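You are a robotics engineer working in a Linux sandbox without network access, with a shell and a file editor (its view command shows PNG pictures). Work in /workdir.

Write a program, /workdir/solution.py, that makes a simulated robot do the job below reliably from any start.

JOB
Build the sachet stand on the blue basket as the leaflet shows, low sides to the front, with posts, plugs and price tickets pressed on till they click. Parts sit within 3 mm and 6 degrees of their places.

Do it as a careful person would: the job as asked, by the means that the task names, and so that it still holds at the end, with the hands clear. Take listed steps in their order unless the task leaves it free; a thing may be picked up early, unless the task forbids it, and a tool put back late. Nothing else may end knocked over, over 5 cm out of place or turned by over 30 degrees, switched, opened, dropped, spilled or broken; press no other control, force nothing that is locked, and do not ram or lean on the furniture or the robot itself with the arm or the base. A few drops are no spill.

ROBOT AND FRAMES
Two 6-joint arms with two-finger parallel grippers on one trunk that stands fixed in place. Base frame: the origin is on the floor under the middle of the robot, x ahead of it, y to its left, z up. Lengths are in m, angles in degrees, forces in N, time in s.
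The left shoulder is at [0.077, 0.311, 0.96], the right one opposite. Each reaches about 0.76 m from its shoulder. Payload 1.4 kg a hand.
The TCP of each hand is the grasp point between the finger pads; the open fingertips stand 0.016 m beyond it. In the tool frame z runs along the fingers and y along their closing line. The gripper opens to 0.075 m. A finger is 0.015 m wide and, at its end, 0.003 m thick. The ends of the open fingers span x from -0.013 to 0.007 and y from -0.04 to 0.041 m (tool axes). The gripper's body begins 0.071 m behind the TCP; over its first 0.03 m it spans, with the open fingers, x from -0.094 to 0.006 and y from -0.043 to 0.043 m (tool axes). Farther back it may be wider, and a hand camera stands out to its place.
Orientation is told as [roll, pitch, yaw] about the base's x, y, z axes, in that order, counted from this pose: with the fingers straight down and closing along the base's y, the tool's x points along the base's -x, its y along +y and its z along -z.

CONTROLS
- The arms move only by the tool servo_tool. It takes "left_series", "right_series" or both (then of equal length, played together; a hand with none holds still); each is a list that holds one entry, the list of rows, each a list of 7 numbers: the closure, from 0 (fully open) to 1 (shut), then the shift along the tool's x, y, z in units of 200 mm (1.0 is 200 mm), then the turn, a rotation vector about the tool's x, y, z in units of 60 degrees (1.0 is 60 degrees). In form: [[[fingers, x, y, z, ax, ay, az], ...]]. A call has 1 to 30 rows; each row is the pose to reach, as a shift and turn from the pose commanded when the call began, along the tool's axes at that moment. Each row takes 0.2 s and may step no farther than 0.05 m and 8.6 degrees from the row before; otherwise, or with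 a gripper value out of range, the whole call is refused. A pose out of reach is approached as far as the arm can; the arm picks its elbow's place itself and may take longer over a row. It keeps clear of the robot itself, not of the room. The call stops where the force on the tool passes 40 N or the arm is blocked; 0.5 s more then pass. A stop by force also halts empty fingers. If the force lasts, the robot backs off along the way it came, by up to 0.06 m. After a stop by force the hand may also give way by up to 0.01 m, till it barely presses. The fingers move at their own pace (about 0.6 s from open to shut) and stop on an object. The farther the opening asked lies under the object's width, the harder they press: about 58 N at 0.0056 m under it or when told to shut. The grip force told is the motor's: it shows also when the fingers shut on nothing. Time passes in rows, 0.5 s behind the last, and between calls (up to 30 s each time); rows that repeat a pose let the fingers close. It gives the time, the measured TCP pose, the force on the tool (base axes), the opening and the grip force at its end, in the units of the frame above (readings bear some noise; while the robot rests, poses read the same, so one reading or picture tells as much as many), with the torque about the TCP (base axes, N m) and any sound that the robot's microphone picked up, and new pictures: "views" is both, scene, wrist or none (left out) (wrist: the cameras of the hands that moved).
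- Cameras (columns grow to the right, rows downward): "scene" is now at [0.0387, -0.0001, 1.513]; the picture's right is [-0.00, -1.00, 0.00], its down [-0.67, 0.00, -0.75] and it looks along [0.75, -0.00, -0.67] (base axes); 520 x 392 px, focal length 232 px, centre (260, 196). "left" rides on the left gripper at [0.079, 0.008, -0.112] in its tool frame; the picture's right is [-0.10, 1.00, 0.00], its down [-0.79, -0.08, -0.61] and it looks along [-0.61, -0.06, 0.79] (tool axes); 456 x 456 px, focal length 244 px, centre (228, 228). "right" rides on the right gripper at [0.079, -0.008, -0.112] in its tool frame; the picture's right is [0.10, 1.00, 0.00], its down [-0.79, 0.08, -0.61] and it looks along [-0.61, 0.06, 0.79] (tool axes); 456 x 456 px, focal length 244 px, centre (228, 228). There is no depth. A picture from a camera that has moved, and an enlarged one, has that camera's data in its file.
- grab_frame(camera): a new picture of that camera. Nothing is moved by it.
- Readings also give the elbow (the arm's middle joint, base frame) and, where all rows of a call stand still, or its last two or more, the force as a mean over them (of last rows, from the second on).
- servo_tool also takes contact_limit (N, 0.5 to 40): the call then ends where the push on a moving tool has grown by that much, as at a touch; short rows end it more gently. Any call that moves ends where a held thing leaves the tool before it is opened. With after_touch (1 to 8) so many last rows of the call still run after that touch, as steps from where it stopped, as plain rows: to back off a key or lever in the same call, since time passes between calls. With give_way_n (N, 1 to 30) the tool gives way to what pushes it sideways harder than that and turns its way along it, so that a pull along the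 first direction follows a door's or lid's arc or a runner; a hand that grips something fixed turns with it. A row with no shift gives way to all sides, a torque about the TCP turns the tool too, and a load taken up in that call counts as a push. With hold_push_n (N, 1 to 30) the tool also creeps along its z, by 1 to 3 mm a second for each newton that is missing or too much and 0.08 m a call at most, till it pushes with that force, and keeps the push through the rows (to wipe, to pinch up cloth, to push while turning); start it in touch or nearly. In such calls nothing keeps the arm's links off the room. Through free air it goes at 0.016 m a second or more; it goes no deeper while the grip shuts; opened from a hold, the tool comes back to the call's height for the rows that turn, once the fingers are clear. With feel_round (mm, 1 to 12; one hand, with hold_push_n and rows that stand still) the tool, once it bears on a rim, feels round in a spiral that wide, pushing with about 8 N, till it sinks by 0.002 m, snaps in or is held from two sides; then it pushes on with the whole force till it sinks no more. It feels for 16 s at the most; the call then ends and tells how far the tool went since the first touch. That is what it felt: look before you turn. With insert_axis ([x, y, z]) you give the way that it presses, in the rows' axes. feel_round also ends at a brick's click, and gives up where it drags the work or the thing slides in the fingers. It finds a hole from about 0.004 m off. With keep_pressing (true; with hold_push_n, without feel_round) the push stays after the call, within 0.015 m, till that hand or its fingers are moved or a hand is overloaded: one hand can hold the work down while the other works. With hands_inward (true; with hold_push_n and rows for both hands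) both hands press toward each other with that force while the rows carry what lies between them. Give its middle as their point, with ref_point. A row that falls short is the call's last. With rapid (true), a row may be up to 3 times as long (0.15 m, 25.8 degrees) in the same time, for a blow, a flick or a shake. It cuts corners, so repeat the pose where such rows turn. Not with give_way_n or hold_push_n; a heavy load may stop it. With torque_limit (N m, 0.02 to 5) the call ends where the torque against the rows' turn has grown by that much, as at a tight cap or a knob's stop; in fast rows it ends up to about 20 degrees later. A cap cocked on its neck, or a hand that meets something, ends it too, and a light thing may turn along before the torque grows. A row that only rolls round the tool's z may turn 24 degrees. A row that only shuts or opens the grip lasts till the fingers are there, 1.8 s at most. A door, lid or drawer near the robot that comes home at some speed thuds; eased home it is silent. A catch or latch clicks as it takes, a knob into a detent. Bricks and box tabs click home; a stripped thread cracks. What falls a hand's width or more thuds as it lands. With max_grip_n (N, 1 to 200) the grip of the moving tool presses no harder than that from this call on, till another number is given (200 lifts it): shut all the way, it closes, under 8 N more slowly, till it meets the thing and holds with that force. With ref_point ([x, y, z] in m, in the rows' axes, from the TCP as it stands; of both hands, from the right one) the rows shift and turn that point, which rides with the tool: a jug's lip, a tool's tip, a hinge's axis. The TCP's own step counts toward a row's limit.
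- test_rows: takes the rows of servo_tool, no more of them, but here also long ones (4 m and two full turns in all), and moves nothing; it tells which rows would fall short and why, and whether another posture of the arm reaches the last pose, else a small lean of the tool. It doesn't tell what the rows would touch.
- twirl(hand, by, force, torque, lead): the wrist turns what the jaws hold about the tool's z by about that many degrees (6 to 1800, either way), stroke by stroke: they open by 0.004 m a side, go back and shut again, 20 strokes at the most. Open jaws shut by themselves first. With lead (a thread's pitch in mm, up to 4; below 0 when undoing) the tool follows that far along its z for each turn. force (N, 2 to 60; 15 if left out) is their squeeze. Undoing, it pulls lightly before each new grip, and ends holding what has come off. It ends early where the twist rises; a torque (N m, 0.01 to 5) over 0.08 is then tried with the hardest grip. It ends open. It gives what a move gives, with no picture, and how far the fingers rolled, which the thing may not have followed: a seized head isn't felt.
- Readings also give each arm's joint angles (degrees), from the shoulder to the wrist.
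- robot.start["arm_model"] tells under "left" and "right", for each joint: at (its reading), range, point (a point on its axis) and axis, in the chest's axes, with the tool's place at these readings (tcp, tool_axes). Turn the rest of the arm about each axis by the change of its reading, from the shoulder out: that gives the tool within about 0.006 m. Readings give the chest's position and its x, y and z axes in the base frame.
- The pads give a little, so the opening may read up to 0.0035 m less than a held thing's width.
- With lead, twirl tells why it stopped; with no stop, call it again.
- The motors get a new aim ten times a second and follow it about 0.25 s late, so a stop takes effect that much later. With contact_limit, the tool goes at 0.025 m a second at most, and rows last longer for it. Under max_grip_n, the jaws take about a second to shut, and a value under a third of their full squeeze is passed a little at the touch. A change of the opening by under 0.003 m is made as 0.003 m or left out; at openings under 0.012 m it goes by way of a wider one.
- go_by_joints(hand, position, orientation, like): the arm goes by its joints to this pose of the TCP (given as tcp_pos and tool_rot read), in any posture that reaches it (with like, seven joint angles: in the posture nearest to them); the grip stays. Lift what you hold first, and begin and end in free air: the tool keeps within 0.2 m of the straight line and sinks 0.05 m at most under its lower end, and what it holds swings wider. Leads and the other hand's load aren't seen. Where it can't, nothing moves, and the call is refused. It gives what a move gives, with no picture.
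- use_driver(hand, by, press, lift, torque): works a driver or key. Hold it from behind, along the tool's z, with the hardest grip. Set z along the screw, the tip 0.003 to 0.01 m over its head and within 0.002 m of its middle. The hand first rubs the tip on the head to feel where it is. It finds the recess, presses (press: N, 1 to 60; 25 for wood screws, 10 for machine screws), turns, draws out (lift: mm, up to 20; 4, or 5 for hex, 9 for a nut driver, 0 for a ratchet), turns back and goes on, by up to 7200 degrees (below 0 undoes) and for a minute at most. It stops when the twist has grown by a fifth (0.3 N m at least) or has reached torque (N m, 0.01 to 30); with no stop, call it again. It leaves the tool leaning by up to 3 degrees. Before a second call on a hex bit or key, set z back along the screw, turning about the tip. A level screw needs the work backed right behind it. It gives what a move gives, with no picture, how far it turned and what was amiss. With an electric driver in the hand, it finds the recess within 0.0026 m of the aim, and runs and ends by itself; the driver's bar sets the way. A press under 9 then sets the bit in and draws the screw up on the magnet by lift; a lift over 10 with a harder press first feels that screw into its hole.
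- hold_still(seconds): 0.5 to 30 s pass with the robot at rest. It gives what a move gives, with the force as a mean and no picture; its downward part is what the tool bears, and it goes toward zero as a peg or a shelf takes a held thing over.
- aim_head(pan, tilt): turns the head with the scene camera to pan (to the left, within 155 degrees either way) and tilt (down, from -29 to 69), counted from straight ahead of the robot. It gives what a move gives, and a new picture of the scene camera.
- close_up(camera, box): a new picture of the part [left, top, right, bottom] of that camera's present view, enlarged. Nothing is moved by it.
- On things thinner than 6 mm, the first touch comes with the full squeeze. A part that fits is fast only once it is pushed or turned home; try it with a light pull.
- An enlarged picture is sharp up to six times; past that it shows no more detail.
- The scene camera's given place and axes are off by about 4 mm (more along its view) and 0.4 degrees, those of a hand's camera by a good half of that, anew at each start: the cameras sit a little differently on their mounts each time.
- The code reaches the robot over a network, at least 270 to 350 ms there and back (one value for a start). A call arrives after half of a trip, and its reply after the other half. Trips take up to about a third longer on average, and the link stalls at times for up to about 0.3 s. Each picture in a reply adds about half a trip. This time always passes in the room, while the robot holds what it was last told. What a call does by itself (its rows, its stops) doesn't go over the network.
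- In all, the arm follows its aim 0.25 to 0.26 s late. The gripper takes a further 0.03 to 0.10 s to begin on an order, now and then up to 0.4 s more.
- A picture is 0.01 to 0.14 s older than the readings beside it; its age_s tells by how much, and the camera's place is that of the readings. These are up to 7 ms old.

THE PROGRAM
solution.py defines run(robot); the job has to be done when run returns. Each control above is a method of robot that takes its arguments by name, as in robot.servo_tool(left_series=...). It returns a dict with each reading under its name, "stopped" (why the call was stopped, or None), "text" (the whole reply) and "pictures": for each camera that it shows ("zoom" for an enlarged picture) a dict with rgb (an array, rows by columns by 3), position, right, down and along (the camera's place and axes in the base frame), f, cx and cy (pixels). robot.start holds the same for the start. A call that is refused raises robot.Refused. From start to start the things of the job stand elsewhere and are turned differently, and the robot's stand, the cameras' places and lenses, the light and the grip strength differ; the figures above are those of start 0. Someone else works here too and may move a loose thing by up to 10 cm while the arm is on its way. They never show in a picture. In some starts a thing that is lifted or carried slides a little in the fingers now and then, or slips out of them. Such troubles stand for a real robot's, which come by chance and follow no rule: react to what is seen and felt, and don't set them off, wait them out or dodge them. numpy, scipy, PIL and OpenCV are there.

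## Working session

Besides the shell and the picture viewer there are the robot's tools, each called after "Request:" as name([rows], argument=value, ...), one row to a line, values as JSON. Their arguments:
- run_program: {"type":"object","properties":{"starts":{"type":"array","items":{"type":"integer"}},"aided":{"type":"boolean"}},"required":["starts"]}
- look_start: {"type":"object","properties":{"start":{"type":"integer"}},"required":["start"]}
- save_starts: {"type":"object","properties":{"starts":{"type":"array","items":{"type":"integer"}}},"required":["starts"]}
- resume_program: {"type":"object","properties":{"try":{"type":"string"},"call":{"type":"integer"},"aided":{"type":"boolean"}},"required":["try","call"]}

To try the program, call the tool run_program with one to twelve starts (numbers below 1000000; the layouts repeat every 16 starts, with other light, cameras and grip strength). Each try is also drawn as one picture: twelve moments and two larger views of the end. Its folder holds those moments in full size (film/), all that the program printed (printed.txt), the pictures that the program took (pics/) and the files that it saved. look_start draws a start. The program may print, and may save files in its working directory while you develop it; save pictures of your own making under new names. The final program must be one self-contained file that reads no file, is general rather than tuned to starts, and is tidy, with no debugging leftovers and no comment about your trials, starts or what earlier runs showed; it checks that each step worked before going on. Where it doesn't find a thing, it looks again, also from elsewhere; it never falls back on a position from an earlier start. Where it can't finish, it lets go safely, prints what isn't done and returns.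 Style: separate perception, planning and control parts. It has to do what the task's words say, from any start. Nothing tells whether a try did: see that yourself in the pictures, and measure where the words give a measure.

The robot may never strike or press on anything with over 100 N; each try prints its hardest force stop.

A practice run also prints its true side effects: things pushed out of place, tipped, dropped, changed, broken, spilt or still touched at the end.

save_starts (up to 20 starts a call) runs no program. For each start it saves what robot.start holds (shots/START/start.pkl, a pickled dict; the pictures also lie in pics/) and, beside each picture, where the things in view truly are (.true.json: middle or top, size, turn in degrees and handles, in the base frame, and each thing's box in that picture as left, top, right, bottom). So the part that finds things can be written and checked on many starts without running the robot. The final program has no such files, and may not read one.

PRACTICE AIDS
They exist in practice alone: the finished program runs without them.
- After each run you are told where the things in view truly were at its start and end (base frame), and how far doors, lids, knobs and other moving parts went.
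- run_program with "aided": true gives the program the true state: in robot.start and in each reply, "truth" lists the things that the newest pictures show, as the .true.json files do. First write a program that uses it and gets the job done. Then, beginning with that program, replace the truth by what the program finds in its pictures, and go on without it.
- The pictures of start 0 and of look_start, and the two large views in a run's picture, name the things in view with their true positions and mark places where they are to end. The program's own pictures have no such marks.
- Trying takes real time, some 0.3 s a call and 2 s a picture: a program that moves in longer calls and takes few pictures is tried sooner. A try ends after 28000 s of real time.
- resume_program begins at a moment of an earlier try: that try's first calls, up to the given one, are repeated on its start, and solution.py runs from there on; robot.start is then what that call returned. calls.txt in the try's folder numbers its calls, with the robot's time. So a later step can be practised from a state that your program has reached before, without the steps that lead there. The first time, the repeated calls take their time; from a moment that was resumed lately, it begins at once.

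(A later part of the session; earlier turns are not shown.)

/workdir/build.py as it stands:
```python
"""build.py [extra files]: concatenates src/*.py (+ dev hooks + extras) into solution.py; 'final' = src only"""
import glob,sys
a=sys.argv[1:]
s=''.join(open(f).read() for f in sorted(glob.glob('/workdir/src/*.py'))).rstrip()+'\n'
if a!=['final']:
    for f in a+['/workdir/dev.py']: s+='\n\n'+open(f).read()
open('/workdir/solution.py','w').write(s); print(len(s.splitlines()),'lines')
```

```bash
cd /workdir && cat src/20_perception*
```

```text
# ======================================================================================
# Perception: the models' edges are matched with the edges in the pictures.
# ======================================================================================

COLOURS = ("blue", "red", "green", "yellow", "wood", "dark", "white", "plain")
BLUE, RED, GREEN, YELLOW, WOOD, DARK, WHITE, PLAIN = range(8)
TABLE_RGB = np.array([150.0, 137.0, 108.0])


def ramp(value, low, high):
    return np.clip((value - low) / (high - low), 0, 1)


def colour_fits(rgb):
    """How well white-balanced colours fit each of COLOURS, from 0 to 1, along a new first axis."""
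    total = rgb.sum(-1)
    r, g, b = np.moveaxis(rgb, -1, 0) / (total + 20)
    brightest = rgb.max(-1)
    blue = ramp(b - r, 0.10, 0.25)
    red = ramp(r - g, 0.22, 0.38)
    green = ramp(g - np.maximum(r, b), 0.08, 0.20)
    warm = ramp(r - g, 0.03, 0.07) * (1 - red)
    wood = ramp(r - b, 0.17, 0.25) * warm * ramp(brightest, 30, 45)
    yellow = np.maximum(ramp(g - b, 0.27, 0.35) * ramp(brightest, 55, 85), ramp((g - b) * total, 70, 90)) * warm
    grey = 1 - np.maximum.reduce([blue, red, green, ramp(r - b, 0.24, 0.36) * warm])
    dark = ramp(brightest, 75, 45) * grey
    white = ramp(r - b, 0.24, 0.15) * ramp(brightest, 50, 75) * grey
    plain = ramp(brightest, 35, 55) * grey
    return np.array([blue, red, green, yellow, wood, dark, white, plain], np.float32)


def camera_pose(picture):
    axes = np.column_stack([picture["right"], picture["down"], picture["along"]])
    return pose(Rotation.from_matrix(axes).as_matrix(), picture["position"])


def passing(eye, rays, centre, radius):
    """Indices of the rays that pass through a ball."""
    offset = centre - eye
    clear = offset @ offset - radius ** 2
    return np.flatnonzero(rays @ offset > (np.sqrt(clear) if clear > 0 else -np.inf))


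class View:
    """A picture and the frame of the camera that took it."""

    def __init__(self, picture, camera, gain):
        self.rgb = (np.asarray(picture["rgb"]) * gain).astype(np.float32)
        self.camera, self.f = camera, picture["f"]
        self.centre = np.array([picture["cx"], picture["cy"]]) - 0.5
        self.size = np.array(self.rgb.shape[1::-1])
        self._maps = {}

    def project(self, points):
        local = apply(inv(self.camera.world), points)
        depth = local[..., 2]
        return self.centre + self.f * local[..., :2] / np.maximum(depth, 1e-3)[..., None], depth

    def rays(self, pixels):
        local = np.c_[(pixels - self.centre) / self.f, np.ones(len(pixels))]
        return unit(local) @ self.camera.world[:3, :3].T

    def shows(self, pixels, border=0):
        return np.all((pixels >= border) & (pixels <= self.size - 1 - border), axis=-1)

    def share_shown(self, body):
        pixels, depth = self.project(apply(body.world, body.skin[::3]))
        return np.mean(self.shows(pixels) & (depth > 0.02))

    def sample(self, pixels):
        return cv2.remap(self.rgb, pixels.astype(np.float32), None, cv2.INTER_CUBIC, borderMode=cv2.BORDER_REPLICATE)

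    def lookup(self, colours, pixels, blur):
        """Blurred fit of the given colours at the given pixels."""
        if 0 not in self._maps:
            self._maps[0] = colour_fits(cv2.GaussianBlur(self.rgb, (0, 0), 0.6))
        if blur not in self._maps:
            self._maps[blur] = np.array([cv2.GaussianBlur(m, (0, 0), blur) for m in self._maps[0]])
        at = np.clip(pixels + 0.5, 0, self.size - 1).astype(np.int32)
        return self._maps[blur][colours, at[..., 1], at[..., 0]]

    def cast(self, pixels, scene, shrink=0.0):
        """What the models put at these pixels: range, colour, normal and whether it is traced."""
        rays, eye = self.rays(pixels), self.camera.world[:3, 3]
        reach, colours = np.full(len(rays), np.inf), np.full(len(rays), PLAIN)
        normals, traced = np.zeros_like(rays), np.ones(len(rays), bool)
        for body in scene:
            T = body.world
            start, local = (eye - T[:3, 3]) @ T[:3, :3], rays @ T[:3, :3]
            if not len(passing(start, local, *body.ball)):
                continue
            for solid in body.solids:
                near = passing(start, local, *solid.ball)
                if len(near):
                    found, normal = solid.hit(start, local[near], shrink)
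                    closer = found < reach[near]
                    near = near[closer]
                    reach[near], normals[near] = found[closer], normal[closer] @ T[:3, :3].T
                    colours[near], traced[near] = COLOURS.index(solid.colour), solid.traced
        return reach, colours, normals, traced


class Edges:
    """The edge points of one body that a view should show, with what lies on their two sides."""

    def __init__(self, view, body, scene, spacing=6.0):
        self.view, self.body = view, body
        T, eye = body.world, view.camera.world[:3, 3]
        start = apply(inv(T), eye)
        points, tangents = _joined([
            s.outline(start, spacing * np.linalg.norm(s.ball[0] - start) / view.f) for s in body.solids if s.traced])
        pixels, depth = view.project(apply(T, points))
        broadside = ramp(np.linalg.norm(np.cross(tangents, unit(points - start)), axis=1), 0, 0.5)
        spaced = np.diff(np.floor(np.cumsum(broadside)), prepend=0) > 0
        keep = np.flatnonzero(spaced & view.shows(pixels, 4) & (depth > 0.025))
        reach = view.cast(pixels[keep], scene, 0.05 * MM)[0]
        keep = keep[reach > np.linalg.norm(points[keep] - start, axis=1)]
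        points, pixels = points[keep], pixels[keep]
        along = unit(view.project(apply(T, points + 1e-5 * tangents[keep]))[0] - pixels)
        across = along[:, ::-1] * [1, -1]
        probes = pixels + np.array([-2.2, -0.15, 0.15, 2.2])[:, None, None] * across
        reach, colours, normals, traced = (
            a.reshape(4, len(pixels), *a.shape[1:]) for a in view.cast(probes.reshape(-1, 2), scene))
        rise = normals[2, :, 2] - normals[1, :, 2]
        clean = (colours[0] == colours[1]) & (colours[2] == colours[3])
        clean &= ~((colours == DARK) & ~traced).any(0)
        shaded = (np.abs(rise) > 0.6) & (normals[1:3, :, 2].max(0) > 0.6) & traced.all(0) & (colours[1] != DARK)
        shaded &= (np.abs(normals[0, :, 2] - normals[1, :, 2]) + np.abs(normals[3, :, 2] - normals[2, :, 2])) < 0.2
        keep = clean & ((colours[1] != colours[2]) | shaded)
        self.points, self.pixels, self.across = points[keep], pixels[keep], across[keep]
        self.sides, self.solid_sides, self.rise = colours[1:3, keep], traced[1:3, keep], np.sign(rise[keep])
        self.shaded = self.sides[0] == self.sides[1]

    def __len__(self):
        return len(self.points)

    def motion(self, frames):
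        """Pixel motion (n, 2, 6 per frame) as each frame moves along and about its own axes."""
        camera = self.view.camera
        points = apply(self.body.world, self.points)
        x, y, z = apply(inv(camera.world), points).T
        one, zero = np.ones_like(x), np.zeros_like(x)
        lens = np.array([[one, zero, -x / z], [zero, one, -y / z]]) * self.view.f / z
        lens = lens.transpose(2, 0, 1) @ camera.world[:3, :3].T
        blocks = []
        for frame in frames:
            T = frame.world
            shift = (self.body.rides_on(frame) - camera.rides_on(frame)) * lens @ T[:3, :3]
            blocks += [shift, np.cross(apply(inv(T), points)[:, None], shift)]
        return np.concatenate(blocks, axis=2)

    def candidates(self, span, count=5):
        """Offsets across each edge point at which the picture has a fitting edge, and their merit."""
        steps = np.arange(-np.ceil(span) - 5, np.ceil(span) + 5.1, 0.5)
        line = self.pixels[:, None] + steps[:, None] * self.across[:, None]
        along = self.across[:, None, ::-1] * [1, -1]
        profile = sum(self.view.sample(line + k * along) for k in (-1, 0, 1)) / 3
        profile = cv2.GaussianBlur(np.maximum(profile, 0), (7, 1), 1.1)
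        slope = np.gradient(profile, axis=1) * 2
        strength = np.linalg.norm(slope, axis=2)
        merit = self._colouring(colour_fits(profile))
        merit[self.shaded] *= 0.6 * (slope[self.shaded].sum(2) * self.rise[self.shaded, None] > 0)
        peak = (strength > np.roll(strength, 1, axis=1)) & (strength >= np.roll(strength, -1, axis=1))
        merit *= peak * ramp(strength, 2.0, 9.0) * (np.abs(steps) <= span + 1)
        merit *= strength / (cv2.dilate(strength, np.ones((1, 11), np.uint8)) + 1e-6)
        best = np.clip(np.argsort(-merit, axis=1)[:, :count], 1, len(steps) - 2)
        before, at, after = (np.take_along_axis(strength, best + k, 1) for k in (-1, 0, 1))
        fine = np.clip(0.25 * (after - before) / np.maximum(2 * at - before - after, 1e-6), -0.25, 0.25)
        return steps[best] + fine, np.take_along_axis(merit, best, 1)

    def _colouring(self, fits):
        """How well the colours 2 to 4 pixels before and behind each step suit the edge."""
        rows, key = np.arange(len(self)), self.sides.min(0)
        first, second = (np.maximum(fits[colours, rows], fits[PLAIN] * ~solid[:, None])
                         for colours, solid in zip(self.sides, self.solid_sides))
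        keyed = fits[key, rows] * np.where(key == self.sides[0], 1, -1)[:, None]

        def beside(values, side):
            return np.max([np.roll(values, side * k, axis=1) for k in (4, 6, 8)], axis=0)

        sides = beside(first, 1) * beside(second, -1)
        step = ramp(beside(keyed, 1) + beside(-keyed, -1), 0.15, 0.7)
        coloured = ~self.shaded & (key < WHITE) & (self.sides.max(0) != WOOD)
        return np.where(coloured[:, None], step * (0.3 + 0.7 * sides), sides)


class Fit:
    """Moves frames so that the bodies' edges lie on those in the views.

    `loose` maps each frame that may move to the covariance of its present pose. Afterwards
    `covariance` holds what is left of it, and `support` tells how well a body was seen.
    """

    def __init__(self, views, bodies, scene, loose):
        self.views, self.bodies, self.scene, self.loose = views, bodies, scene, loose
        self.frames = list(loose)
        self.anchors = [frame.local.copy() for frame in self.frames]
        self.prior = np.zeros((6 * len(loose),) * 2)
        for k, covariance in enumerate(loose.values()):
            self.prior[6 * k:6 * k + 6, 6 * k:6 * k + 6] = covariance
        self.posterior = self.prior
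        self.matches = []

    def run(self, search=True):
        if search:
            self.search()
        for span in (9.0, 4.0, 2.5):
            self.refine(span)
        return self

    def covariance(self, frame):
        k = 6 * self.frames.index(frame)
        return self.posterior[k:k + 6, k:k + 6]

    def support(self, *bodies):
        """The share of the bodies' expected edge points that were found, and how many were expected."""
        found = np.concatenate([[]] + [hits[~e.shaded] for e, hits in self.matches if not bodies or e.body in bodies])
        return found.sum() / max(len(found), 1), len(found)

    def confirms(self, least):
        share, expected = self.support()
        return share > least and expected > 40

    def doubts(self, *bodies):
        share, expected = self.support(*bodies)
        return (0.72 - share) * expected > 3

    def misses(self, *bodies, least=0.58):
        """Whether the views speak against the bodies being where they are thought to be."""
        share, expected = self.support(*bodies)
        return (least - share) * expected > 12

    def or_wider(self, loose, margin, *bodies):
        """Fits again with more freedom. That fit is kept and returned if it suits the bodies better by a margin."""
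        found = [frame.local for frame in self.frames]
        share, expected = self.support(*bodies)
        margin += 4 / max(expected, 1)
        if share + margin > 1:
            return self
        self.undo()
        wider = Fit(self.views, self.bodies, self.scene, self.loose | loose).run().run()
        if wider.support(*bodies)[0] > share + margin and np.prod(wider.support(*bodies)) > share * expected:
            return wider
        for frame, local in zip(self.frames, found):
            frame.local = local
        return self

    def undo(self):
        for frame, anchor in zip(self.frames, self.anchors):
            frame.local = anchor.copy()

    def _edges(self, spacing):
        found = [Edges(view, body, self.scene, spacing)
                 for view in self.views for body in self.bodies if view.share_shown(body)]
        return [edges for edges in found if len(edges)]

    def _offset(self):
        return np.concatenate([to_vector(inv(a) @ f.local) for a, f in zip(self.anchors, self.frames)])

    def _move(self, change):
        for frame, v in zip(self.frames, change.reshape(-1, 6)):
            frame.local = frame.local @ from_vector(v)

    def search(self, trials=900):
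        """Coarse alignment: random poses are scored by the colours on both sides of the edges."""
        random = np.random.default_rng(0)
        groups = [(e, np.flatnonzero((e.sides[0] != e.sides[1]) & (e.sides.min(0) < WHITE))) for e in self._edges(8.0)]
        thin = 1 + sum(len(rows) for _, rows in groups) // 300
        groups = [(e, rows[::thin], e.motion(self.frames)[rows[::thin]]) for e, rows in groups if len(rows)]
        if not groups:
            return
        root = np.linalg.cholesky(self.prior)
        motion = np.concatenate([m for _, _, m in groups]).reshape(-1, len(root)) @ root
        _, gains, modes = np.linalg.svd(motion / np.sqrt(len(motion) / 2), full_matrices=False)
        gains, modes = gains[gains > 1.5], modes[gains > 1.5] @ root.T
        if not len(gains):
            return
        cloud = random.normal(size=(3 * trials, len(gains))) * random.uniform(0.3, 1.5, (3 * trials, 1))
        for blur in (8, 4, 4, 2, 2)[0 if gains[0] > 12 else 2:]:
            score, count = 0.0, 0
            for edges, rows, moves in groups:
                at = edges.pixels[rows] + np.tensordot(cloud, moves @ modes.T, (1, 2))
                key = edges.sides[:, rows].min(0)
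                out = edges.across[rows] * np.where(key == edges.sides[0, rows], blur, -blur)[:, None]
                score = score + (edges.view.lookup(key, at - out, blur) - edges.view.lookup(key, at + out, blur)).sum(1)
                count += len(rows)
            best = cloud[np.argsort(0.002 * (cloud ** 2).sum(1) - score / count)[:trials // 30]]
            jitter = random.normal(size=(trials, len(gains))) * np.minimum(0.45 * blur / gains, 0.5)
            cloud = np.vstack([best, np.repeat(best, 30, axis=0) + jitter])
        self._move(best[0] @ modes)

    def refine(self, span):
        """Robust least squares on the edges found within `span` pixels."""
        groups = self._edges(6.0)
        self.matches = []
        if not groups:
            return
        offsets, merit = (np.vstack(column) for column in zip(*(e.candidates(span) for e in groups)))
        J = np.vstack([np.einsum("ni,nij->nj", e.across, e.motion(self.frames)) for e in groups])
        floor = np.concatenate([
            np.hypot(0.45, 0.12 * MM * e.view.f / e.view.project(apply(e.body.world, e.points))[1]) for e in groups])
        stiffness, offset = np.linalg.inv(self.prior), self._offset()
        change = np.zeros(len(offset))
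        for width in np.geomspace(span / 2, 0.3, 12):
            sigma = np.hypot(width, floor)
            miss = (offsets - (J @ change)[:, None]) / sigma[:, None]
            belief = merit * np.exp(-0.5 * miss ** 2)
            total = belief.sum(1)
            weight = total / (total + 0.15) / (2 * sigma) ** 2
            wanted = (belief * offsets).sum(1) / (total + 1e-12)
            information = J.T @ (weight[:, None] * J) + stiffness
            change = np.linalg.solve(information, J.T @ (weight * wanted) - stiffness @ offset)
        self._move(change)
        self.posterior = np.linalg.inv(information)
        hits = ((np.abs(miss) < 2.2) & (merit > 0.08)).any(1)
        self.matches = list(zip(groups, np.split(hits, np.cumsum([len(e) for e in groups])[:-1])))
```

```bash
cd /workdir && cat exp/opt.py; ./py build.py exp/opt.py; cat tri.sh
```

```text
2301 lines
#!/bin/bash
grep -E "hold|width|again|slipped|recog|snap|built|cannot|Error|!!" /workdir/runs/$1/printed.txt | cut -c1-120 | head -${2:-45}
```

Request:
run_program(starts=[77,78,79,80,81,82,83,84,85,86,87,88])

```text
start 77: the program ran to its end; ended at 2070 s after 844 calls; force stops 0; side effects: none; picture: runs/034_start77/film.png
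truly, at the start (base frame, m): blue basket middle [0.643, -0.043, 0.762], turned -94.0 degrees; basket divider middle [0.514, -0.223, 0.774], turned -65.0 degrees; red basket middle [0.712, 0.222, 0.762], turned -72.0 degrees; basket divider middle [0.531, -0.26, 0.774], turned -65.0 degrees; green basket middle [0.701, -0.354, 0.762], turned -87.0 degrees; basket divider middle [0.548, -0.296, 0.774], turned -65.0 degrees; header sign middle [0.763, -0.063, 0.781], turned -89.0 degrees; blue price ticket middle [0.474, -0.092, 0.769], turned -110.0 degrees; blue post middle [0.428, 0.204, 0.788], turned -66.0 degrees; blue post middle [0.444, 0.167, 0.788], turned -66.0 degrees; blue post middle [0.46, 0.13, 0.788], turned -66.0 degrees; blue post middle [0.476, 0.094, 0.788], turned -66.0 degrees; red price ticket middle [0.513, 0.018, 0.769], turned -110.0 degrees; red post middle [0.468, 0.221, 0.788], turned -66.0 degrees; red post middle [0.484, 0.185, 0.788], turned -66.0 degrees; red post middle [0.5, 0.148, 0.788], turned -66.0 degrees
truly, at the end (base frame, m): blue basket middle [0.631, -0.031, 0.762], turned -91.0 degrees; basket divider middle [0.63, -0.031, 0.97], turned -92.0 degrees; red basket middle [0.631, -0.031, 0.862], turned -92.0 degrees; basket divider middle [0.632, -0.031, 0.87], turned -92.0 degrees; green basket middle [0.631, -0.031, 0.962], turned -92.0 degrees; basket divider middle [0.632, -0.031, 0.77], turned -91.0 degrees; header sign middle [0.69, -0.033, 1.004], turned -92.0 degrees; blue price ticket middle [0.572, 0.015, 0.773], turned -91.0 degrees; blue post middle [0.573, 0.065, 0.812], turned -73.0 degrees; blue post middle [0.569, -0.125, 0.812], turned -88.0 degrees; blue post middle [0.689, -0.128, 0.812], turned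 -98.0 degrees; red price ticket middle [0.572, 0.015, 0.873], turned -91.0 degrees; red post middle [0.574, 0.065, 0.912], turned -72.0 degrees; red post middle [0.693, 0.062, 0.912], turned -118.0 degrees; red post middle [0.568, -0.125, 0.912], turned -91.0 degrees; red post middle [0.688, -0.128, 0.912], turned -88.0 degrees

start 78: the program ran to its end; ended at 1780 s after 779 calls; force stops 0; side effects: none; picture: runs/034_start78/film.png
truly, at the start (base frame, m): blue basket middle [0.617, -0.063, 0.762], turned -78.0 degrees; basket divider middle [0.491, -0.244, 0.774], turned -95.0 degrees; red basket middle [0.698, 0.215, 0.762], turned -101.0 degrees; basket divider middle [0.488, -0.284, 0.774], turned -95.0 degrees; green basket middle [0.672, -0.355, 0.762], turned -96.0 degrees; basket divider middle [0.484, -0.324, 0.774], turned -95.0 degrees; header sign middle [0.771, -0.046, 0.781], turned -88.0 degrees; blue price ticket middle [0.467, -0.076, 0.769], turned -94.0 degrees; blue post middle [0.487, 0.252, 0.788], turned -111.0 degrees; blue post middle [0.473, 0.215, 0.788], turned -111.0 degrees; blue post middle [0.459, 0.178, 0.788], turned -111.0 degrees; blue post middle [0.445, 0.14, 0.788], turned -111.0 degrees; red price ticket middle [0.475, 0.04, 0.769], turned -94.0 degrees; red post middle [0.528, 0.237, 0.788], turned -111.0 degrees; red post middle [0.514, 0.199, 0.788], turned -111.0 degrees; red post middle [0.5, 0.162, 0.788], turned -111.0 degrees
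truly, at the end (base frame, m): blue basket middle [0.623, -0.041, 0.762], turned -72.0 degrees; basket divider middle [0.624, -0.041, 0.97], turned -73.0 degrees; red basket middle [0.623, -0.041, 0.862], turned -72.0 degrees; basket divider middle [0.624, -0.041, 0.87], turned -72.0 degrees; green basket middle [0.623, -0.04, 0.962], turned -73.0 degrees; basket divider middle [0.624, -0.041, 0.77], turned -73.0 degrees; header sign middle [0.681, -0.022, 1.004], turned -73.0 degrees; blue price ticket middle [0.553, -0.017, 0.773], turned -73.0 degrees; blue post middle [0.538, 0.031, 0.812], turned -136.0 degrees; blue post middle [0.652, 0.067, 0.812], turned -123.0 degrees; blue post middle [0.595, -0.15, 0.812], turned -141.0 degrees; blue post middle [0.709, -0.114, 0.812], turned -145.0 degrees; red price ticket middle [0.553, -0.016, 0.873], turned -72.0 degrees; red post middle [0.538, 0.032, 0.912], turned -123.0 degrees; red post middle [0.652, 0.068, 0.912], turned -123.0 degrees; red post middle [0.595, -0.15, 0.912], turned -143.0 degrees

start 79: the program ran to its end; ended at 1881 s after 778 calls; force stops 0; side effects: none; picture: runs/034_start79/film.png
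truly, at the start (base frame, m): blue basket middle [0.621, -0.076, 0.762], turned -87.0 degrees; basket divider middle [0.473, -0.218, 0.774], turned -100.0 degrees; red basket middle [0.709, 0.244, 0.762], turned -102.0 degrees; basket divider middle [0.466, -0.257, 0.774], turned -100.0 degrees; green basket middle [0.66, -0.358, 0.762], turned -101.0 degrees; basket divider middle [0.46, -0.297, 0.774], turned -100.0 degrees; header sign middle [0.776, -0.077, 0.781], turned -108.0 degrees; blue price ticket middle [0.459, -0.124, 0.769], turned -99.0 degrees; blue post middle [0.507, 0.23, 0.788], turned -117.0 degrees; blue post middle [0.489, 0.194, 0.788], turned -117.0 degrees; blue post middle [0.471, 0.158, 0.788], turned -117.0 degrees; blue post middle [0.453, 0.123, 0.788], turned -117.0 degrees; red price ticket middle [0.477, -0.009, 0.769], turned -99.0 degrees; red post middle [0.546, 0.21, 0.788], turned -117.0 degrees; red post middle [0.528, 0.174, 0.788], turned -117.0 degrees; red post middle [0.51, 0.139, 0.788], turned -117.0 degrees
truly, at the end (base frame, m): blue basket middle [0.624, -0.065, 0.762], turned -88.0 degrees; basket divider middle [0.624, -0.065, 0.97], turned -88.0 degrees; red basket middle [0.624, -0.065, 0.862], turned -88.0 degrees; basket divider middle [0.624, -0.065, 0.87], turned -88.0 degrees; green basket middle [0.623, -0.065, 0.962], turned -88.0 degrees; basket divider middle [0.624, -0.066, 0.77], turned -88.0 degrees; header sign middle [0.683, -0.063, 1.004], turned -88.0 degrees; blue price ticket middle [0.562, -0.023, 0.773], turned -88.0 degrees; blue post middle [0.56, 0.027, 0.812], turned -136.0 degrees; blue post middle [0.569, -0.163, 0.812], turned -148.0 degrees; blue post middle [0.688, -0.158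, 0.812], turned -147.0 degrees; red price ticket middle [0.562, -0.023, 0.873], turned -87.0 degrees; red post middle [0.56, 0.027, 0.912], turned -137.0 degrees; red post middle [0.68, 0.032, 0.912], turned -149.0 degrees; red post middle [0.568, -0.163, 0.912], turned -148.0 degrees; red post middle [0.688, -0.158, 0.912], turned -150.0 degrees

start 80: the program ran to its end; ended at 2036 s after 823 calls; force stops 0; side effects: none; picture: runs/034_start80/film.png
truly, at the start (base frame, m): blue basket middle [0.635, -0.045, 0.762], turned -97.0 degrees; basket divider middle [0.529, -0.216, 0.774], turned -94.0 degrees; red basket middle [0.733, 0.218, 0.762], turned -117.0 degrees; green basket middle [0.692, -0.35, 0.762], turned -92.0 degrees; basket divider middle [0.523, -0.296, 0.774], turned -94.0 degrees; header sign middle [0.769, -0.043, 0.781], turned -90.0 degrees; blue price ticket middle [0.491, -0.106, 0.769], turned -96.0 degrees; blue post middle [0.488, 0.304, 0.788], turned -87.0 degrees; blue post middle [0.49, 0.264, 0.788], turned -87.0 degrees; blue post middle [0.492, 0.224, 0.788], turned -87.0 degrees; blue post middle [0.494, 0.184, 0.788], turned -87.0 degrees; red price ticket middle [0.503, 0.01, 0.769], turned -96.0 degrees; red post middle [0.532, 0.306, 0.788], turned -87.0 degrees; red post middle [0.534, 0.266, 0.788], turned -87.0 degrees; red post middle [0.536, 0.226, 0.788], turned -87.0 degrees; red post middle [0.538, 0.186, 0.788], turned -87.0 degrees
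truly, at the end (base frame, m): blue basket middle [0.634, -0.042, 0.762], turned -100.0 degrees; basket divider middle [0.633, -0.041, 0.97], turned -100.0 degrees; red basket middle [0.634, -0.042, 0.862], turned -100.0 degrees; basket divider middle [0.634, -0.042, 0.87], turned -100.0 degrees; green basket middle [0.633, -0.041, 0.962], turned -100.0 degrees; basket divider middle [0.635, -0.042, 0.77], turned -100.0 degrees; header sign middle [0.692, -0.051, 1.004], turned -100.0 degrees; blue price ticket middle [0.583, 0.013, 0.773], turned -100.0 degrees; blue post middle [0.591, 0.062, 0.812], turned -117.0 degrees; blue post middle [0.709, 0.041, 0.812], turned -149.0 degrees; blue post middle [0.559, -0.125, 0.812], turned -121.0 degrees; blue post middle [0.677, -0.146, 0.812], turned -131.0 degrees; red price ticket middle [0.582, 0.013, 0.873], turned -100.0 degrees; red post middle [0.591, 0.062, 0.912], turned -120.0 degrees; red post middle [0.558, -0.125, 0.912], turned -122.0 degrees; red post middle [0.676, -0.146, 0.912], turned -119.0 degrees

start 81: the program ran to its end; ended at 2130 s after 915 calls; force stops 0; side effects: none; picture: runs/034_start81/film.png
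truly, at the start (base frame, m): blue basket middle [0.613, -0.067, 0.762], turned -75.0 degrees; basket divider middle [0.481, -0.231, 0.774], turned -92.0 degrees; red basket middle [0.699, 0.212, 0.762], turned -79.0 degrees; basket divider middle [0.479, -0.271, 0.774], turned -92.0 degrees; green basket middle [0.691, -0.333, 0.762], turned -93.0 degrees; basket divider middle [0.478, -0.311, 0.774], turned -92.0 degrees; header sign middle [0.75, -0.063, 0.781], turned -89.0 degrees; blue price ticket middle [0.465, -0.008, 0.769], turned -87.0 degrees; blue post middle [0.5, 0.31, 0.788], turned -118.0 degrees; blue post middle [0.481, 0.274, 0.788], turned -118.0 degrees; blue post middle [0.463, 0.239, 0.788], turned -118.0 degrees; blue post middle [0.444, 0.204, 0.788], turned -118.0 degrees; red price ticket middle [0.458, 0.108, 0.769], turned -87.0 degrees; red post middle [0.539, 0.289, 0.788], turned -118.0 degrees; red post middle [0.52, 0.254, 0.788], turned -118.0 degrees; red post middle [0.502, 0.218, 0.788], turned -118.0 degrees
truly, at the end (base frame, m): blue basket middle [0.595, -0.079, 0.762], turned -61.0 degrees; basket divider middle [0.593, -0.08, 0.97], turned -61.0 degrees; red basket middle [0.594, -0.08, 0.862], turned -61.0 degrees; basket divider middle [0.594, -0.08, 0.87], turned -61.0 degrees; green basket middle [0.594, -0.08, 0.962], turned -61.0 degrees; basket divider middle [0.594, -0.08, 0.77], turned -61.0 degrees; header sign middle [0.646, -0.051, 1.004], turned -61.0 degrees; blue price ticket middle [0.521, -0.07, 0.773], turned -61.0 degrees; blue post middle [0.496, -0.026, 0.812], turned -150.0 degrees; blue post middle [0.601, 0.033, 0.812], turned -130.0 degrees; blue post middle [0.589, -0.192, 0.812],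 turned -141.0 degrees; red price ticket middle [0.52, -0.07, 0.873], turned -61.0 degrees; red post middle [0.496, -0.026, 0.912], turned -140.0 degrees; red post middle [0.6, 0.033, 0.912], turned -118.0 degrees; red post middle [0.588, -0.192, 0.912], turned -139.0 degrees; red post middle [0.693, -0.133, 0.912], turned -140.0 degrees

start 82: the program ran to its end; ended at 1945 s after 805 calls; force stops 0; side effects: none; picture: runs/034_start82/film.png
truly, at the start (base frame, m): blue basket middle [0.641, -0.047, 0.762], turned -89.0 degrees; basket divider middle [0.466, -0.224, 0.774], turned -92.0 degrees; red basket middle [0.798, 0.2, 0.762], turned -74.0 degrees; basket divider middle [0.465, -0.264, 0.774], turned -92.0 degrees; green basket middle [0.689, -0.314, 0.762], turned -73.0 degrees; basket divider middle [0.463, -0.304, 0.774], turned -92.0 degrees; header sign middle [0.775, -0.05, 0.781], turned -99.0 degrees; blue price ticket middle [0.485, -0.081, 0.769], turned -82.0 degrees; blue post middle [0.438, 0.239, 0.788], turned -68.0 degrees; blue post middle [0.453, 0.202, 0.788], turned -68.0 degrees; blue post middle [0.468, 0.165, 0.788], turned -68.0 degrees; blue post middle [0.483, 0.128, 0.788], turned -68.0 degrees; red price ticket middle [0.469, 0.034, 0.769], turned -82.0 degrees; red post middle [0.478, 0.256, 0.788], turned -68.0 degrees; red post middle [0.493, 0.219, 0.788], turned -68.0 degrees; red post middle [0.509, 0.182, 0.788], turned -68.0 degrees
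truly, at the end (base frame, m): blue basket middle [0.627, -0.027, 0.762], turned -77.0 degrees; basket divider middle [0.626, -0.028, 0.97], turned -76.0 degrees; red basket middle [0.627, -0.027, 0.862], turned -76.0 degrees; basket divider middle [0.627, -0.028, 0.87], turned -76.0 degrees; green basket middle [0.627, -0.028, 0.962], turned -76.0 degrees; basket divider middle [0.628, -0.027, 0.77], turned -76.0 degrees; header sign middle [0.819, 0.017, 0.763], turned -43.0 degrees; blue price ticket middle [0.558, 0.002, 0.773], turned -76.0 degrees; blue post middle [0.546, 0.051, 0.812], turned -74.0 degrees; blue post middle [0.663, 0.079, 0.812], turned -96.0 degrees; blue post middle [0.591, -0.134, 0.812], turned -96.0 degrees; blue post middle [0.707, -0.106, 0.812], turned -85.0 degrees; red price ticket middle [0.558, 0.002, 0.873], turned -77.0 degrees; red post middle [0.546, 0.051, 0.912], turned -76.0 degrees; red post middle [0.663, 0.079, 0.912], turned -96.0 degrees; red post middle [0.591, -0.134, 0.912], turned -86.0 degrees

start 83: the program ran to its end; ended at 2106 s after 914 calls; force stops 0; side effects: none; picture: runs/034_start83/film.png
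truly, at the start (base frame, m): blue basket middle [0.593, -0.05, 0.762], turned -83.0 degrees; basket divider middle [0.479, -0.209, 0.774], turned -89.0 degrees; red basket middle [0.685, 0.211, 0.762], turned -81.0 degrees; basket divider middle [0.48, -0.249, 0.774], turned -89.0 degrees; green basket middle [0.651, -0.351, 0.762], turned -84.0 degrees; basket divider middle [0.48, -0.289, 0.774], turned -89.0 degrees; header sign middle [0.759, -0.108, 0.781], turned -84.0 degrees; blue price ticket middle [0.466, -0.133, 0.769], turned -89.0 degrees; blue post middle [0.435, 0.239, 0.788], turned -66.0 degrees; blue post middle [0.451, 0.203, 0.788], turned -66.0 degrees; blue post middle [0.468, 0.166, 0.788], turned -66.0 degrees; blue post middle [0.484, 0.13, 0.788], turned -66.0 degrees; red price ticket middle [0.463, -0.017, 0.769], turned -89.0 degrees; red post middle [0.476, 0.257, 0.788], turned -66.0 degrees; red post middle [0.492, 0.221, 0.788], turned -66.0 degrees; red post middle [0.508, 0.184, 0.788], turned -66.0 degrees
truly, at the end (base frame, m): blue basket middle [0.592, -0.051, 0.762], turned -83.0 degrees; basket divider middle [0.592, -0.051, 0.97], turned -83.0 degrees; red basket middle [0.592, -0.051, 0.862], turned -83.0 degrees; basket divider middle [0.593, -0.051, 0.87], turned -83.0 degrees; green basket middle [0.591, -0.052, 0.962], turned -83.0 degrees; basket divider middle [0.592, -0.051, 0.77], turned -83.0 degrees; header sign middle [0.651, -0.044, 1.004], turned -83.0 degrees; blue price ticket middle [0.527, -0.014, 0.773], turned -83.0 degrees; blue post middle [0.521, 0.036, 0.812], turned -93.0 degrees; blue post middle [0.64, 0.05, 0.812], turned -102.0 degrees; blue post middle [0.544, -0.153, 0.812], turned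 -104.0 degrees; blue post middle [0.663, -0.138, 0.812], turned -92.0 degrees; red price ticket middle [0.527, -0.014, 0.873], turned -83.0 degrees; red post middle [0.521, 0.035, 0.912], turned -92.0 degrees; red post middle [0.64, 0.05, 0.912], turned -103.0 degrees; red post middle [0.545, -0.153, 0.912], turned -92.0 degrees

start 84: the program ran to its end; ended at 1960 s after 804 calls; force stops 0; side effects: none; picture: runs/034_start84/film.png
truly, at the start (base frame, m): blue basket middle [0.602, -0.068, 0.762], turned -90.0 degrees; basket divider middle [0.498, -0.239, 0.774], turned -77.0 degrees; red basket middle [0.762, 0.247, 0.762], turned -105.0 degrees; basket divider middle [0.507, -0.278, 0.774], turned -77.0 degrees; green basket middle [0.684, -0.358, 0.762], turned -99.0 degrees; basket divider middle [0.517, -0.317, 0.774], turned -77.0 degrees; header sign middle [0.784, -0.083, 0.781], turned -107.0 degrees; blue price ticket middle [0.495, -0.142, 0.769], turned -89.0 degrees; blue post middle [0.469, 0.209, 0.788], turned -93.0 degrees; blue post middle [0.467, 0.169, 0.788], turned -93.0 degrees; blue post middle [0.465, 0.129, 0.788], turned -93.0 degrees; blue post middle [0.463, 0.089, 0.788], turned -93.0 degrees; red price ticket middle [0.493, -0.026, 0.769], turned -89.0 degrees; red post middle [0.513, 0.206, 0.788], turned -93.0 degrees; red post middle [0.511, 0.166, 0.788], turned -93.0 degrees; red post middle [0.509, 0.126, 0.788], turned -93.0 degrees
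truly, at the end (base frame, m): blue basket middle [0.605, -0.06, 0.762], turned -91.0 degrees; basket divider middle [0.604, -0.059, 0.97], turned -91.0 degrees; red basket middle [0.605, -0.06, 0.862], turned -91.0 degrees; basket divider middle [0.606, -0.059, 0.87], turned -91.0 degrees; green basket middle [0.605, -0.06, 0.962], turned -91.0 degrees; basket divider middle [0.606, -0.06, 0.77], turned -92.0 degrees; header sign middle [0.664, -0.061, 1.004], turned -91.0 degrees; blue price ticket middle [0.547, -0.013, 0.773], turned -92.0 degrees; blue post middle [0.548, 0.037, 0.812], turned -102.0 degrees; blue post middle [0.668, 0.034, 0.812], turned -113.0 degrees; blue post middle [0.543, -0.153, 0.812], turned -132.0 degrees; blue post middle [0.663, -0.156, 0.812], turned -132.0 degrees; red price ticket middle [0.546, -0.013, 0.873], turned -91.0 degrees; red post middle [0.547, 0.037, 0.912], turned -111.0 degrees; red post middle [0.667, 0.034, 0.912], turned -101.0 degrees; red post middle [0.543, -0.153, 0.912], turned -132.0 degrees

start 85: the program ran to its end; ended at 1984 s after 802 calls; force stops 0; side effects: none; picture: runs/034_start85/film.png
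truly, at the start (base frame, m): blue basket middle [0.607, -0.054, 0.762], turned -83.0 degrees; basket divider middle [0.507, -0.229, 0.774], turned -95.0 degrees; red basket middle [0.704, 0.257, 0.762], turned -76.0 degrees; basket divider middle [0.503, -0.269, 0.774], turned -95.0 degrees; green basket middle [0.671, -0.335, 0.762], turned -79.0 degrees; basket divider middle [0.499, -0.309, 0.774], turned -95.0 degrees; header sign middle [0.745, -0.036, 0.781], turned -83.0 degrees; blue price ticket middle [0.459, -0.139, 0.769], turned -93.0 degrees; blue post middle [0.447, 0.284, 0.788], turned -97.0 degrees; blue post middle [0.442, 0.244, 0.788], turned -97.0 degrees; blue post middle [0.437, 0.205, 0.788], turned -97.0 degrees; blue post middle [0.433, 0.165, 0.788], turned -97.0 degrees; red price ticket middle [0.466, -0.023, 0.769], turned -93.0 degrees; red post middle [0.49, 0.279, 0.788], turned -97.0 degrees; red post middle [0.486, 0.239, 0.788], turned -97.0 degrees; red post middle [0.481, 0.2, 0.788], turned -97.0 degrees
truly, at the end (base frame, m): blue basket middle [0.608, -0.071, 0.762], turned -88.0 degrees; basket divider middle [0.607, -0.071, 0.97], turned -88.0 degrees; red basket middle [0.608, -0.071, 0.862], turned -88.0 degrees; basket divider middle [0.608, -0.071, 0.87], turned -88.0 degrees; green basket middle [0.607, -0.071, 0.962], turned -88.0 degrees; basket divider middle [0.609, -0.071, 0.77], turned -88.0 degrees; header sign middle [0.667, -0.069, 1.004], turned -88.0 degrees; blue price ticket middle [0.547, -0.028, 0.773], turned -88.0 degrees; blue post middle [0.545, 0.022, 0.812], turned -117.0 degrees; blue post middle [0.551, -0.168, 0.812], turned -137.0 degrees; blue post middle [0.671, -0.164, 0.812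], turned -138.0 degrees; red price ticket middle [0.547, -0.028, 0.873], turned -88.0 degrees; red post middle [0.545, 0.022, 0.912], turned -129.0 degrees; red post middle [0.665, 0.026, 0.912], turned -129.0 degrees; red post middle [0.551, -0.168, 0.912], turned -139.0 degrees; red post middle [0.671, -0.164, 0.912], turned -138.0 degrees

start 86: the program ran to its end; ended at 2016 s after 832 calls; force stops 0; side effects: none; picture: runs/034_start86/film.png
truly, at the start (base frame, m): blue basket middle [0.637, -0.045, 0.762], turned -86.0 degrees; basket divider middle [0.49, -0.209, 0.774], turned -96.0 degrees; red basket middle [0.659, 0.215, 0.762], turned -94.0 degrees; basket divider middle [0.485, -0.249, 0.774], turned -96.0 degrees; green basket middle [0.676, -0.329, 0.762], turned -97.0 degrees; basket divider middle [0.481, -0.289, 0.774], turned -96.0 degrees; header sign middle [0.758, -0.05, 0.781], turned -90.0 degrees; blue price ticket middle [0.505, -0.12, 0.769], turned -81.0 degrees; blue post middle [0.462, 0.225, 0.788], turned -79.0 degrees; blue post middle [0.469, 0.186, 0.788], turned -79.0 degrees; blue post middle [0.476, 0.147, 0.788], turned -79.0 degrees; blue post middle [0.484, 0.107, 0.788], turned -79.0 degrees; red price ticket middle [0.486, -0.006, 0.769], turned -81.0 degrees; red post middle [0.505, 0.233, 0.788], turned -79.0 degrees; red post middle [0.512, 0.194, 0.788], turned -79.0 degrees; red post middle [0.52, 0.155, 0.788], turned -79.0 degrees
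truly, at the end (base frame, m): blue basket middle [0.631, -0.066, 0.762], turned -93.0 degrees; basket divider middle [0.631, -0.067, 0.97], turned -93.0 degrees; red basket middle [0.63, -0.066, 0.862], turned -93.0 degrees; basket divider middle [0.631, -0.066, 0.87], turned -93.0 degrees; green basket middle [0.63, -0.067, 0.962], turned -93.0 degrees; basket divider middle [0.631, -0.066, 0.77], turned -93.0 degrees; header sign middle [0.69, -0.07, 1.004], turned -93.0 degrees; blue price ticket middle [0.573, -0.018, 0.773], turned -93.0 degrees; blue post middle [0.576, 0.032, 0.812], turned -104.0 degrees; blue post middle [0.565, -0.157, 0.812], turned -123.0 degrees; blue post middle [0.685, -0.164, 0.812], turned -114.0 degrees; red price ticket middle [0.573, -0.018, 0.873], turned -93.0 degrees; red post middle [0.576, 0.032, 0.912], turned -103.0 degrees; red post middle [0.696, 0.025, 0.912], turned -103.0 degrees; red post middle [0.565, -0.158, 0.912], turned -114.0 degrees; red post middle [0.685, -0.165, 0.912], turned -103.0 degrees

start 87: the program ran to its end; ended at 2039 s after 839 calls; force stops 0; side effects: none; picture: runs/034_start87/film.png
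truly, at the start (base frame, m): blue basket middle [0.641, -0.074, 0.762], turned -88.0 degrees; basket divider middle [0.479, -0.179, 0.774], turned -88.0 degrees; red basket middle [0.72, 0.195, 0.762], turned -80.0 degrees; basket divider middle [0.48, -0.219, 0.774], turned -88.0 degrees; green basket middle [0.676, -0.368, 0.762], turned -72.0 degrees; basket divider middle [0.482, -0.259, 0.774], turned -88.0 degrees; header sign middle [0.757, -0.055, 0.781], turned -94.0 degrees; blue price ticket middle [0.473, -0.044, 0.769], turned -112.0 degrees; blue post middle [0.462, 0.282, 0.788], turned -88.0 degrees; blue post middle [0.464, 0.242, 0.788], turned -88.0 degrees; blue post middle [0.466, 0.202, 0.788], turned -88.0 degrees; blue post middle [0.467, 0.162, 0.788], turned -88.0 degrees; red price ticket middle [0.516, 0.063, 0.769], turned -112.0 degrees; red post middle [0.506, 0.283, 0.788], turned -88.0 degrees; red post middle [0.508, 0.243, 0.788], turned -88.0 degrees; red post middle [0.51, 0.204, 0.788], turned -88.0 degrees
truly, at the end (base frame, m): blue basket middle [0.634, -0.097, 0.762], turned -81.0 degrees; basket divider middle [0.633, -0.097, 0.97], turned -81.0 degrees; red basket middle [0.633, -0.097, 0.862], turned -81.0 degrees; basket divider middle [0.633, -0.097, 0.87], turned -81.0 degrees; green basket middle [0.633, -0.097, 0.962], turned -81.0 degrees; basket divider middle [0.633, -0.097, 0.77], turned -81.0 degrees; header sign middle [0.692, -0.087, 1.004], turned -81.0 degrees; blue price ticket middle [0.567, -0.061, 0.773], turned -81.0 degrees; blue post middle [0.56, -0.012, 0.812], turned -114.0 degrees; blue post middle [0.678, 0.007, 0.812], turned -140.0 degrees; blue post middle [0.589, -0.2, 0.812],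 turned -122.0 degrees; blue post middle [0.708, -0.181, 0.812], turned -122.0 degrees; red price ticket middle [0.567, -0.062, 0.873], turned -81.0 degrees; red post middle [0.559, -0.012, 0.912], turned -111.0 degrees; red post middle [0.678, 0.006, 0.912], turned -131.0 degrees; red post middle [0.589, -0.2, 0.912], turned -122.0 degrees

start 88: the program ran to its end; ended at 1944 s after 776 calls; force stops 0; side effects: none; picture: runs/034_start88/film.png
truly, at the start (base frame, m): blue basket middle [0.622, -0.045, 0.762], turned -86.0 degrees; basket divider middle [0.463, -0.231, 0.774], turned -96.0 degrees; red basket middle [0.706, 0.228, 0.762], turned -56.0 degrees; basket divider middle [0.458, -0.271, 0.774], turned -96.0 degrees; green basket middle [0.689, -0.311, 0.762], turned -92.0 degrees; basket divider middle [0.454, -0.311, 0.774], turned -96.0 degrees; header sign middle [0.74, -0.052, 0.781], turned -89.0 degrees; blue price ticket middle [0.471, -0.11, 0.769], turned -94.0 degrees; blue post middle [0.445, 0.283, 0.788], turned -84.0 degrees; blue post middle [0.449, 0.244, 0.788], turned -84.0 degrees; blue post middle [0.453, 0.204, 0.788], turned -84.0 degrees; blue post middle [0.457, 0.164, 0.788], turned -84.0 degrees; red price ticket middle [0.479, 0.006, 0.769], turned -94.0 degrees; red post middle [0.488, 0.288, 0.788], turned -84.0 degrees; red post middle [0.493, 0.248, 0.788], turned -84.0 degrees; red post middle [0.497, 0.208, 0.788], turned -84.0 degrees
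truly, at the end (base frame, m): blue basket middle [0.614, -0.061, 0.762], turned -90.0 degrees; basket divider middle [0.612, -0.062, 0.97], turned -90.0 degrees; red basket middle [0.613, -0.062, 0.862], turned -90.0 degrees; basket divider middle [0.613, -0.062, 0.87], turned -90.0 degrees; green basket middle [0.612, -0.062, 0.962], turned -90.0 degrees; basket divider middle [0.614, -0.062, 0.77], turned -90.0 degrees; header sign middle [0.672, -0.062, 1.004], turned -90.0 degrees; blue price ticket middle [0.553, -0.016, 0.773], turned -90.0 degrees; blue post middle [0.553, 0.034, 0.812], turned -115.0 degrees; blue post middle [0.554, -0.156, 0.812], turned -118.0 degrees; blue post middle [0.674, -0.156, 0.812], turned -118.0 degrees; red price ticket middle [0.553, -0.017, 0.873], turned -90.0 degrees; red post middle [0.553, 0.033, 0.912], turned -110.0 degrees; red post middle [0.673, 0.034, 0.912], turned -110.0 degrees; red post middle [0.553, -0.157, 0.912], turned -119.0 degrees; red post middle [0.673, -0.156, 0.912], turned -119.0 degrees
```

```bash
cd /workdir; for r in runs/034_*; do echo $r $(grep -c click $r/printed.txt) "$(grep -E "again|slipped|built|cannot|Error" $r/printed.txt | cut -c1-70 | uniq -c | head -8 | tr '\n' '|')"; done; grep -n "=== step 16" runs/034_start82/printed.txt; cat ln.sh
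```

```text
runs/034_start77 0       1 the green ticket went down beside its place; looking again|      1 the stand is built|
runs/034_start78 0       1 the stand is built|
runs/034_start79 0       1 the stand is built|
runs/034_start80 0       1 the stand is built|
runs/034_start81 0       1 the white divider does not find its way in; looking again|      1 the stand is built|
runs/034_start82 0       1 cannot go on: the yellow header is not where it was|
runs/034_start83 0       4 the white divider does not sit in its place; looking again|      1 the stand is built|
runs/034_start84 0       1 the stand is built|
runs/034_start85 0       1 no hand can take the yellow header; looking again|      1 the stand is built|
runs/034_start86 0       1 the stand is built|
runs/034_start87 0       2 the white divider does not sit in its place; looking again|      1 the stand is built|
runs/034_start88 0       1 the stand is built|
441:=== step 16 yellow header call 633 time 1470.7 cpu 83
#!/bin/bash
# ln.sh run from to : printed.txt lines, compact
sed -n "$2,$3p" runs/$1/printed.txt | sed -E 's/ +/ /g; s/\[ /[/g; s/ \]/]/g; s/ p[0-9]+ [0-9.]+s//; s/\| [a-z ]{5,6} +(0\.[6-9]|1\.0)[0-9]\/[0-9]+ 0\.[0-9] ?//g; s/\| [a-z ]{5,6} +0.00\/0 0.0 ?//g; s/-0\.([] ])/0\1/g; s/\.([] ])/\1/g; s/,//g' | grep -vE '^ fit[0-9]+ c[0-9]+ [0-9./]+ *$' | cut -c1-200
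```

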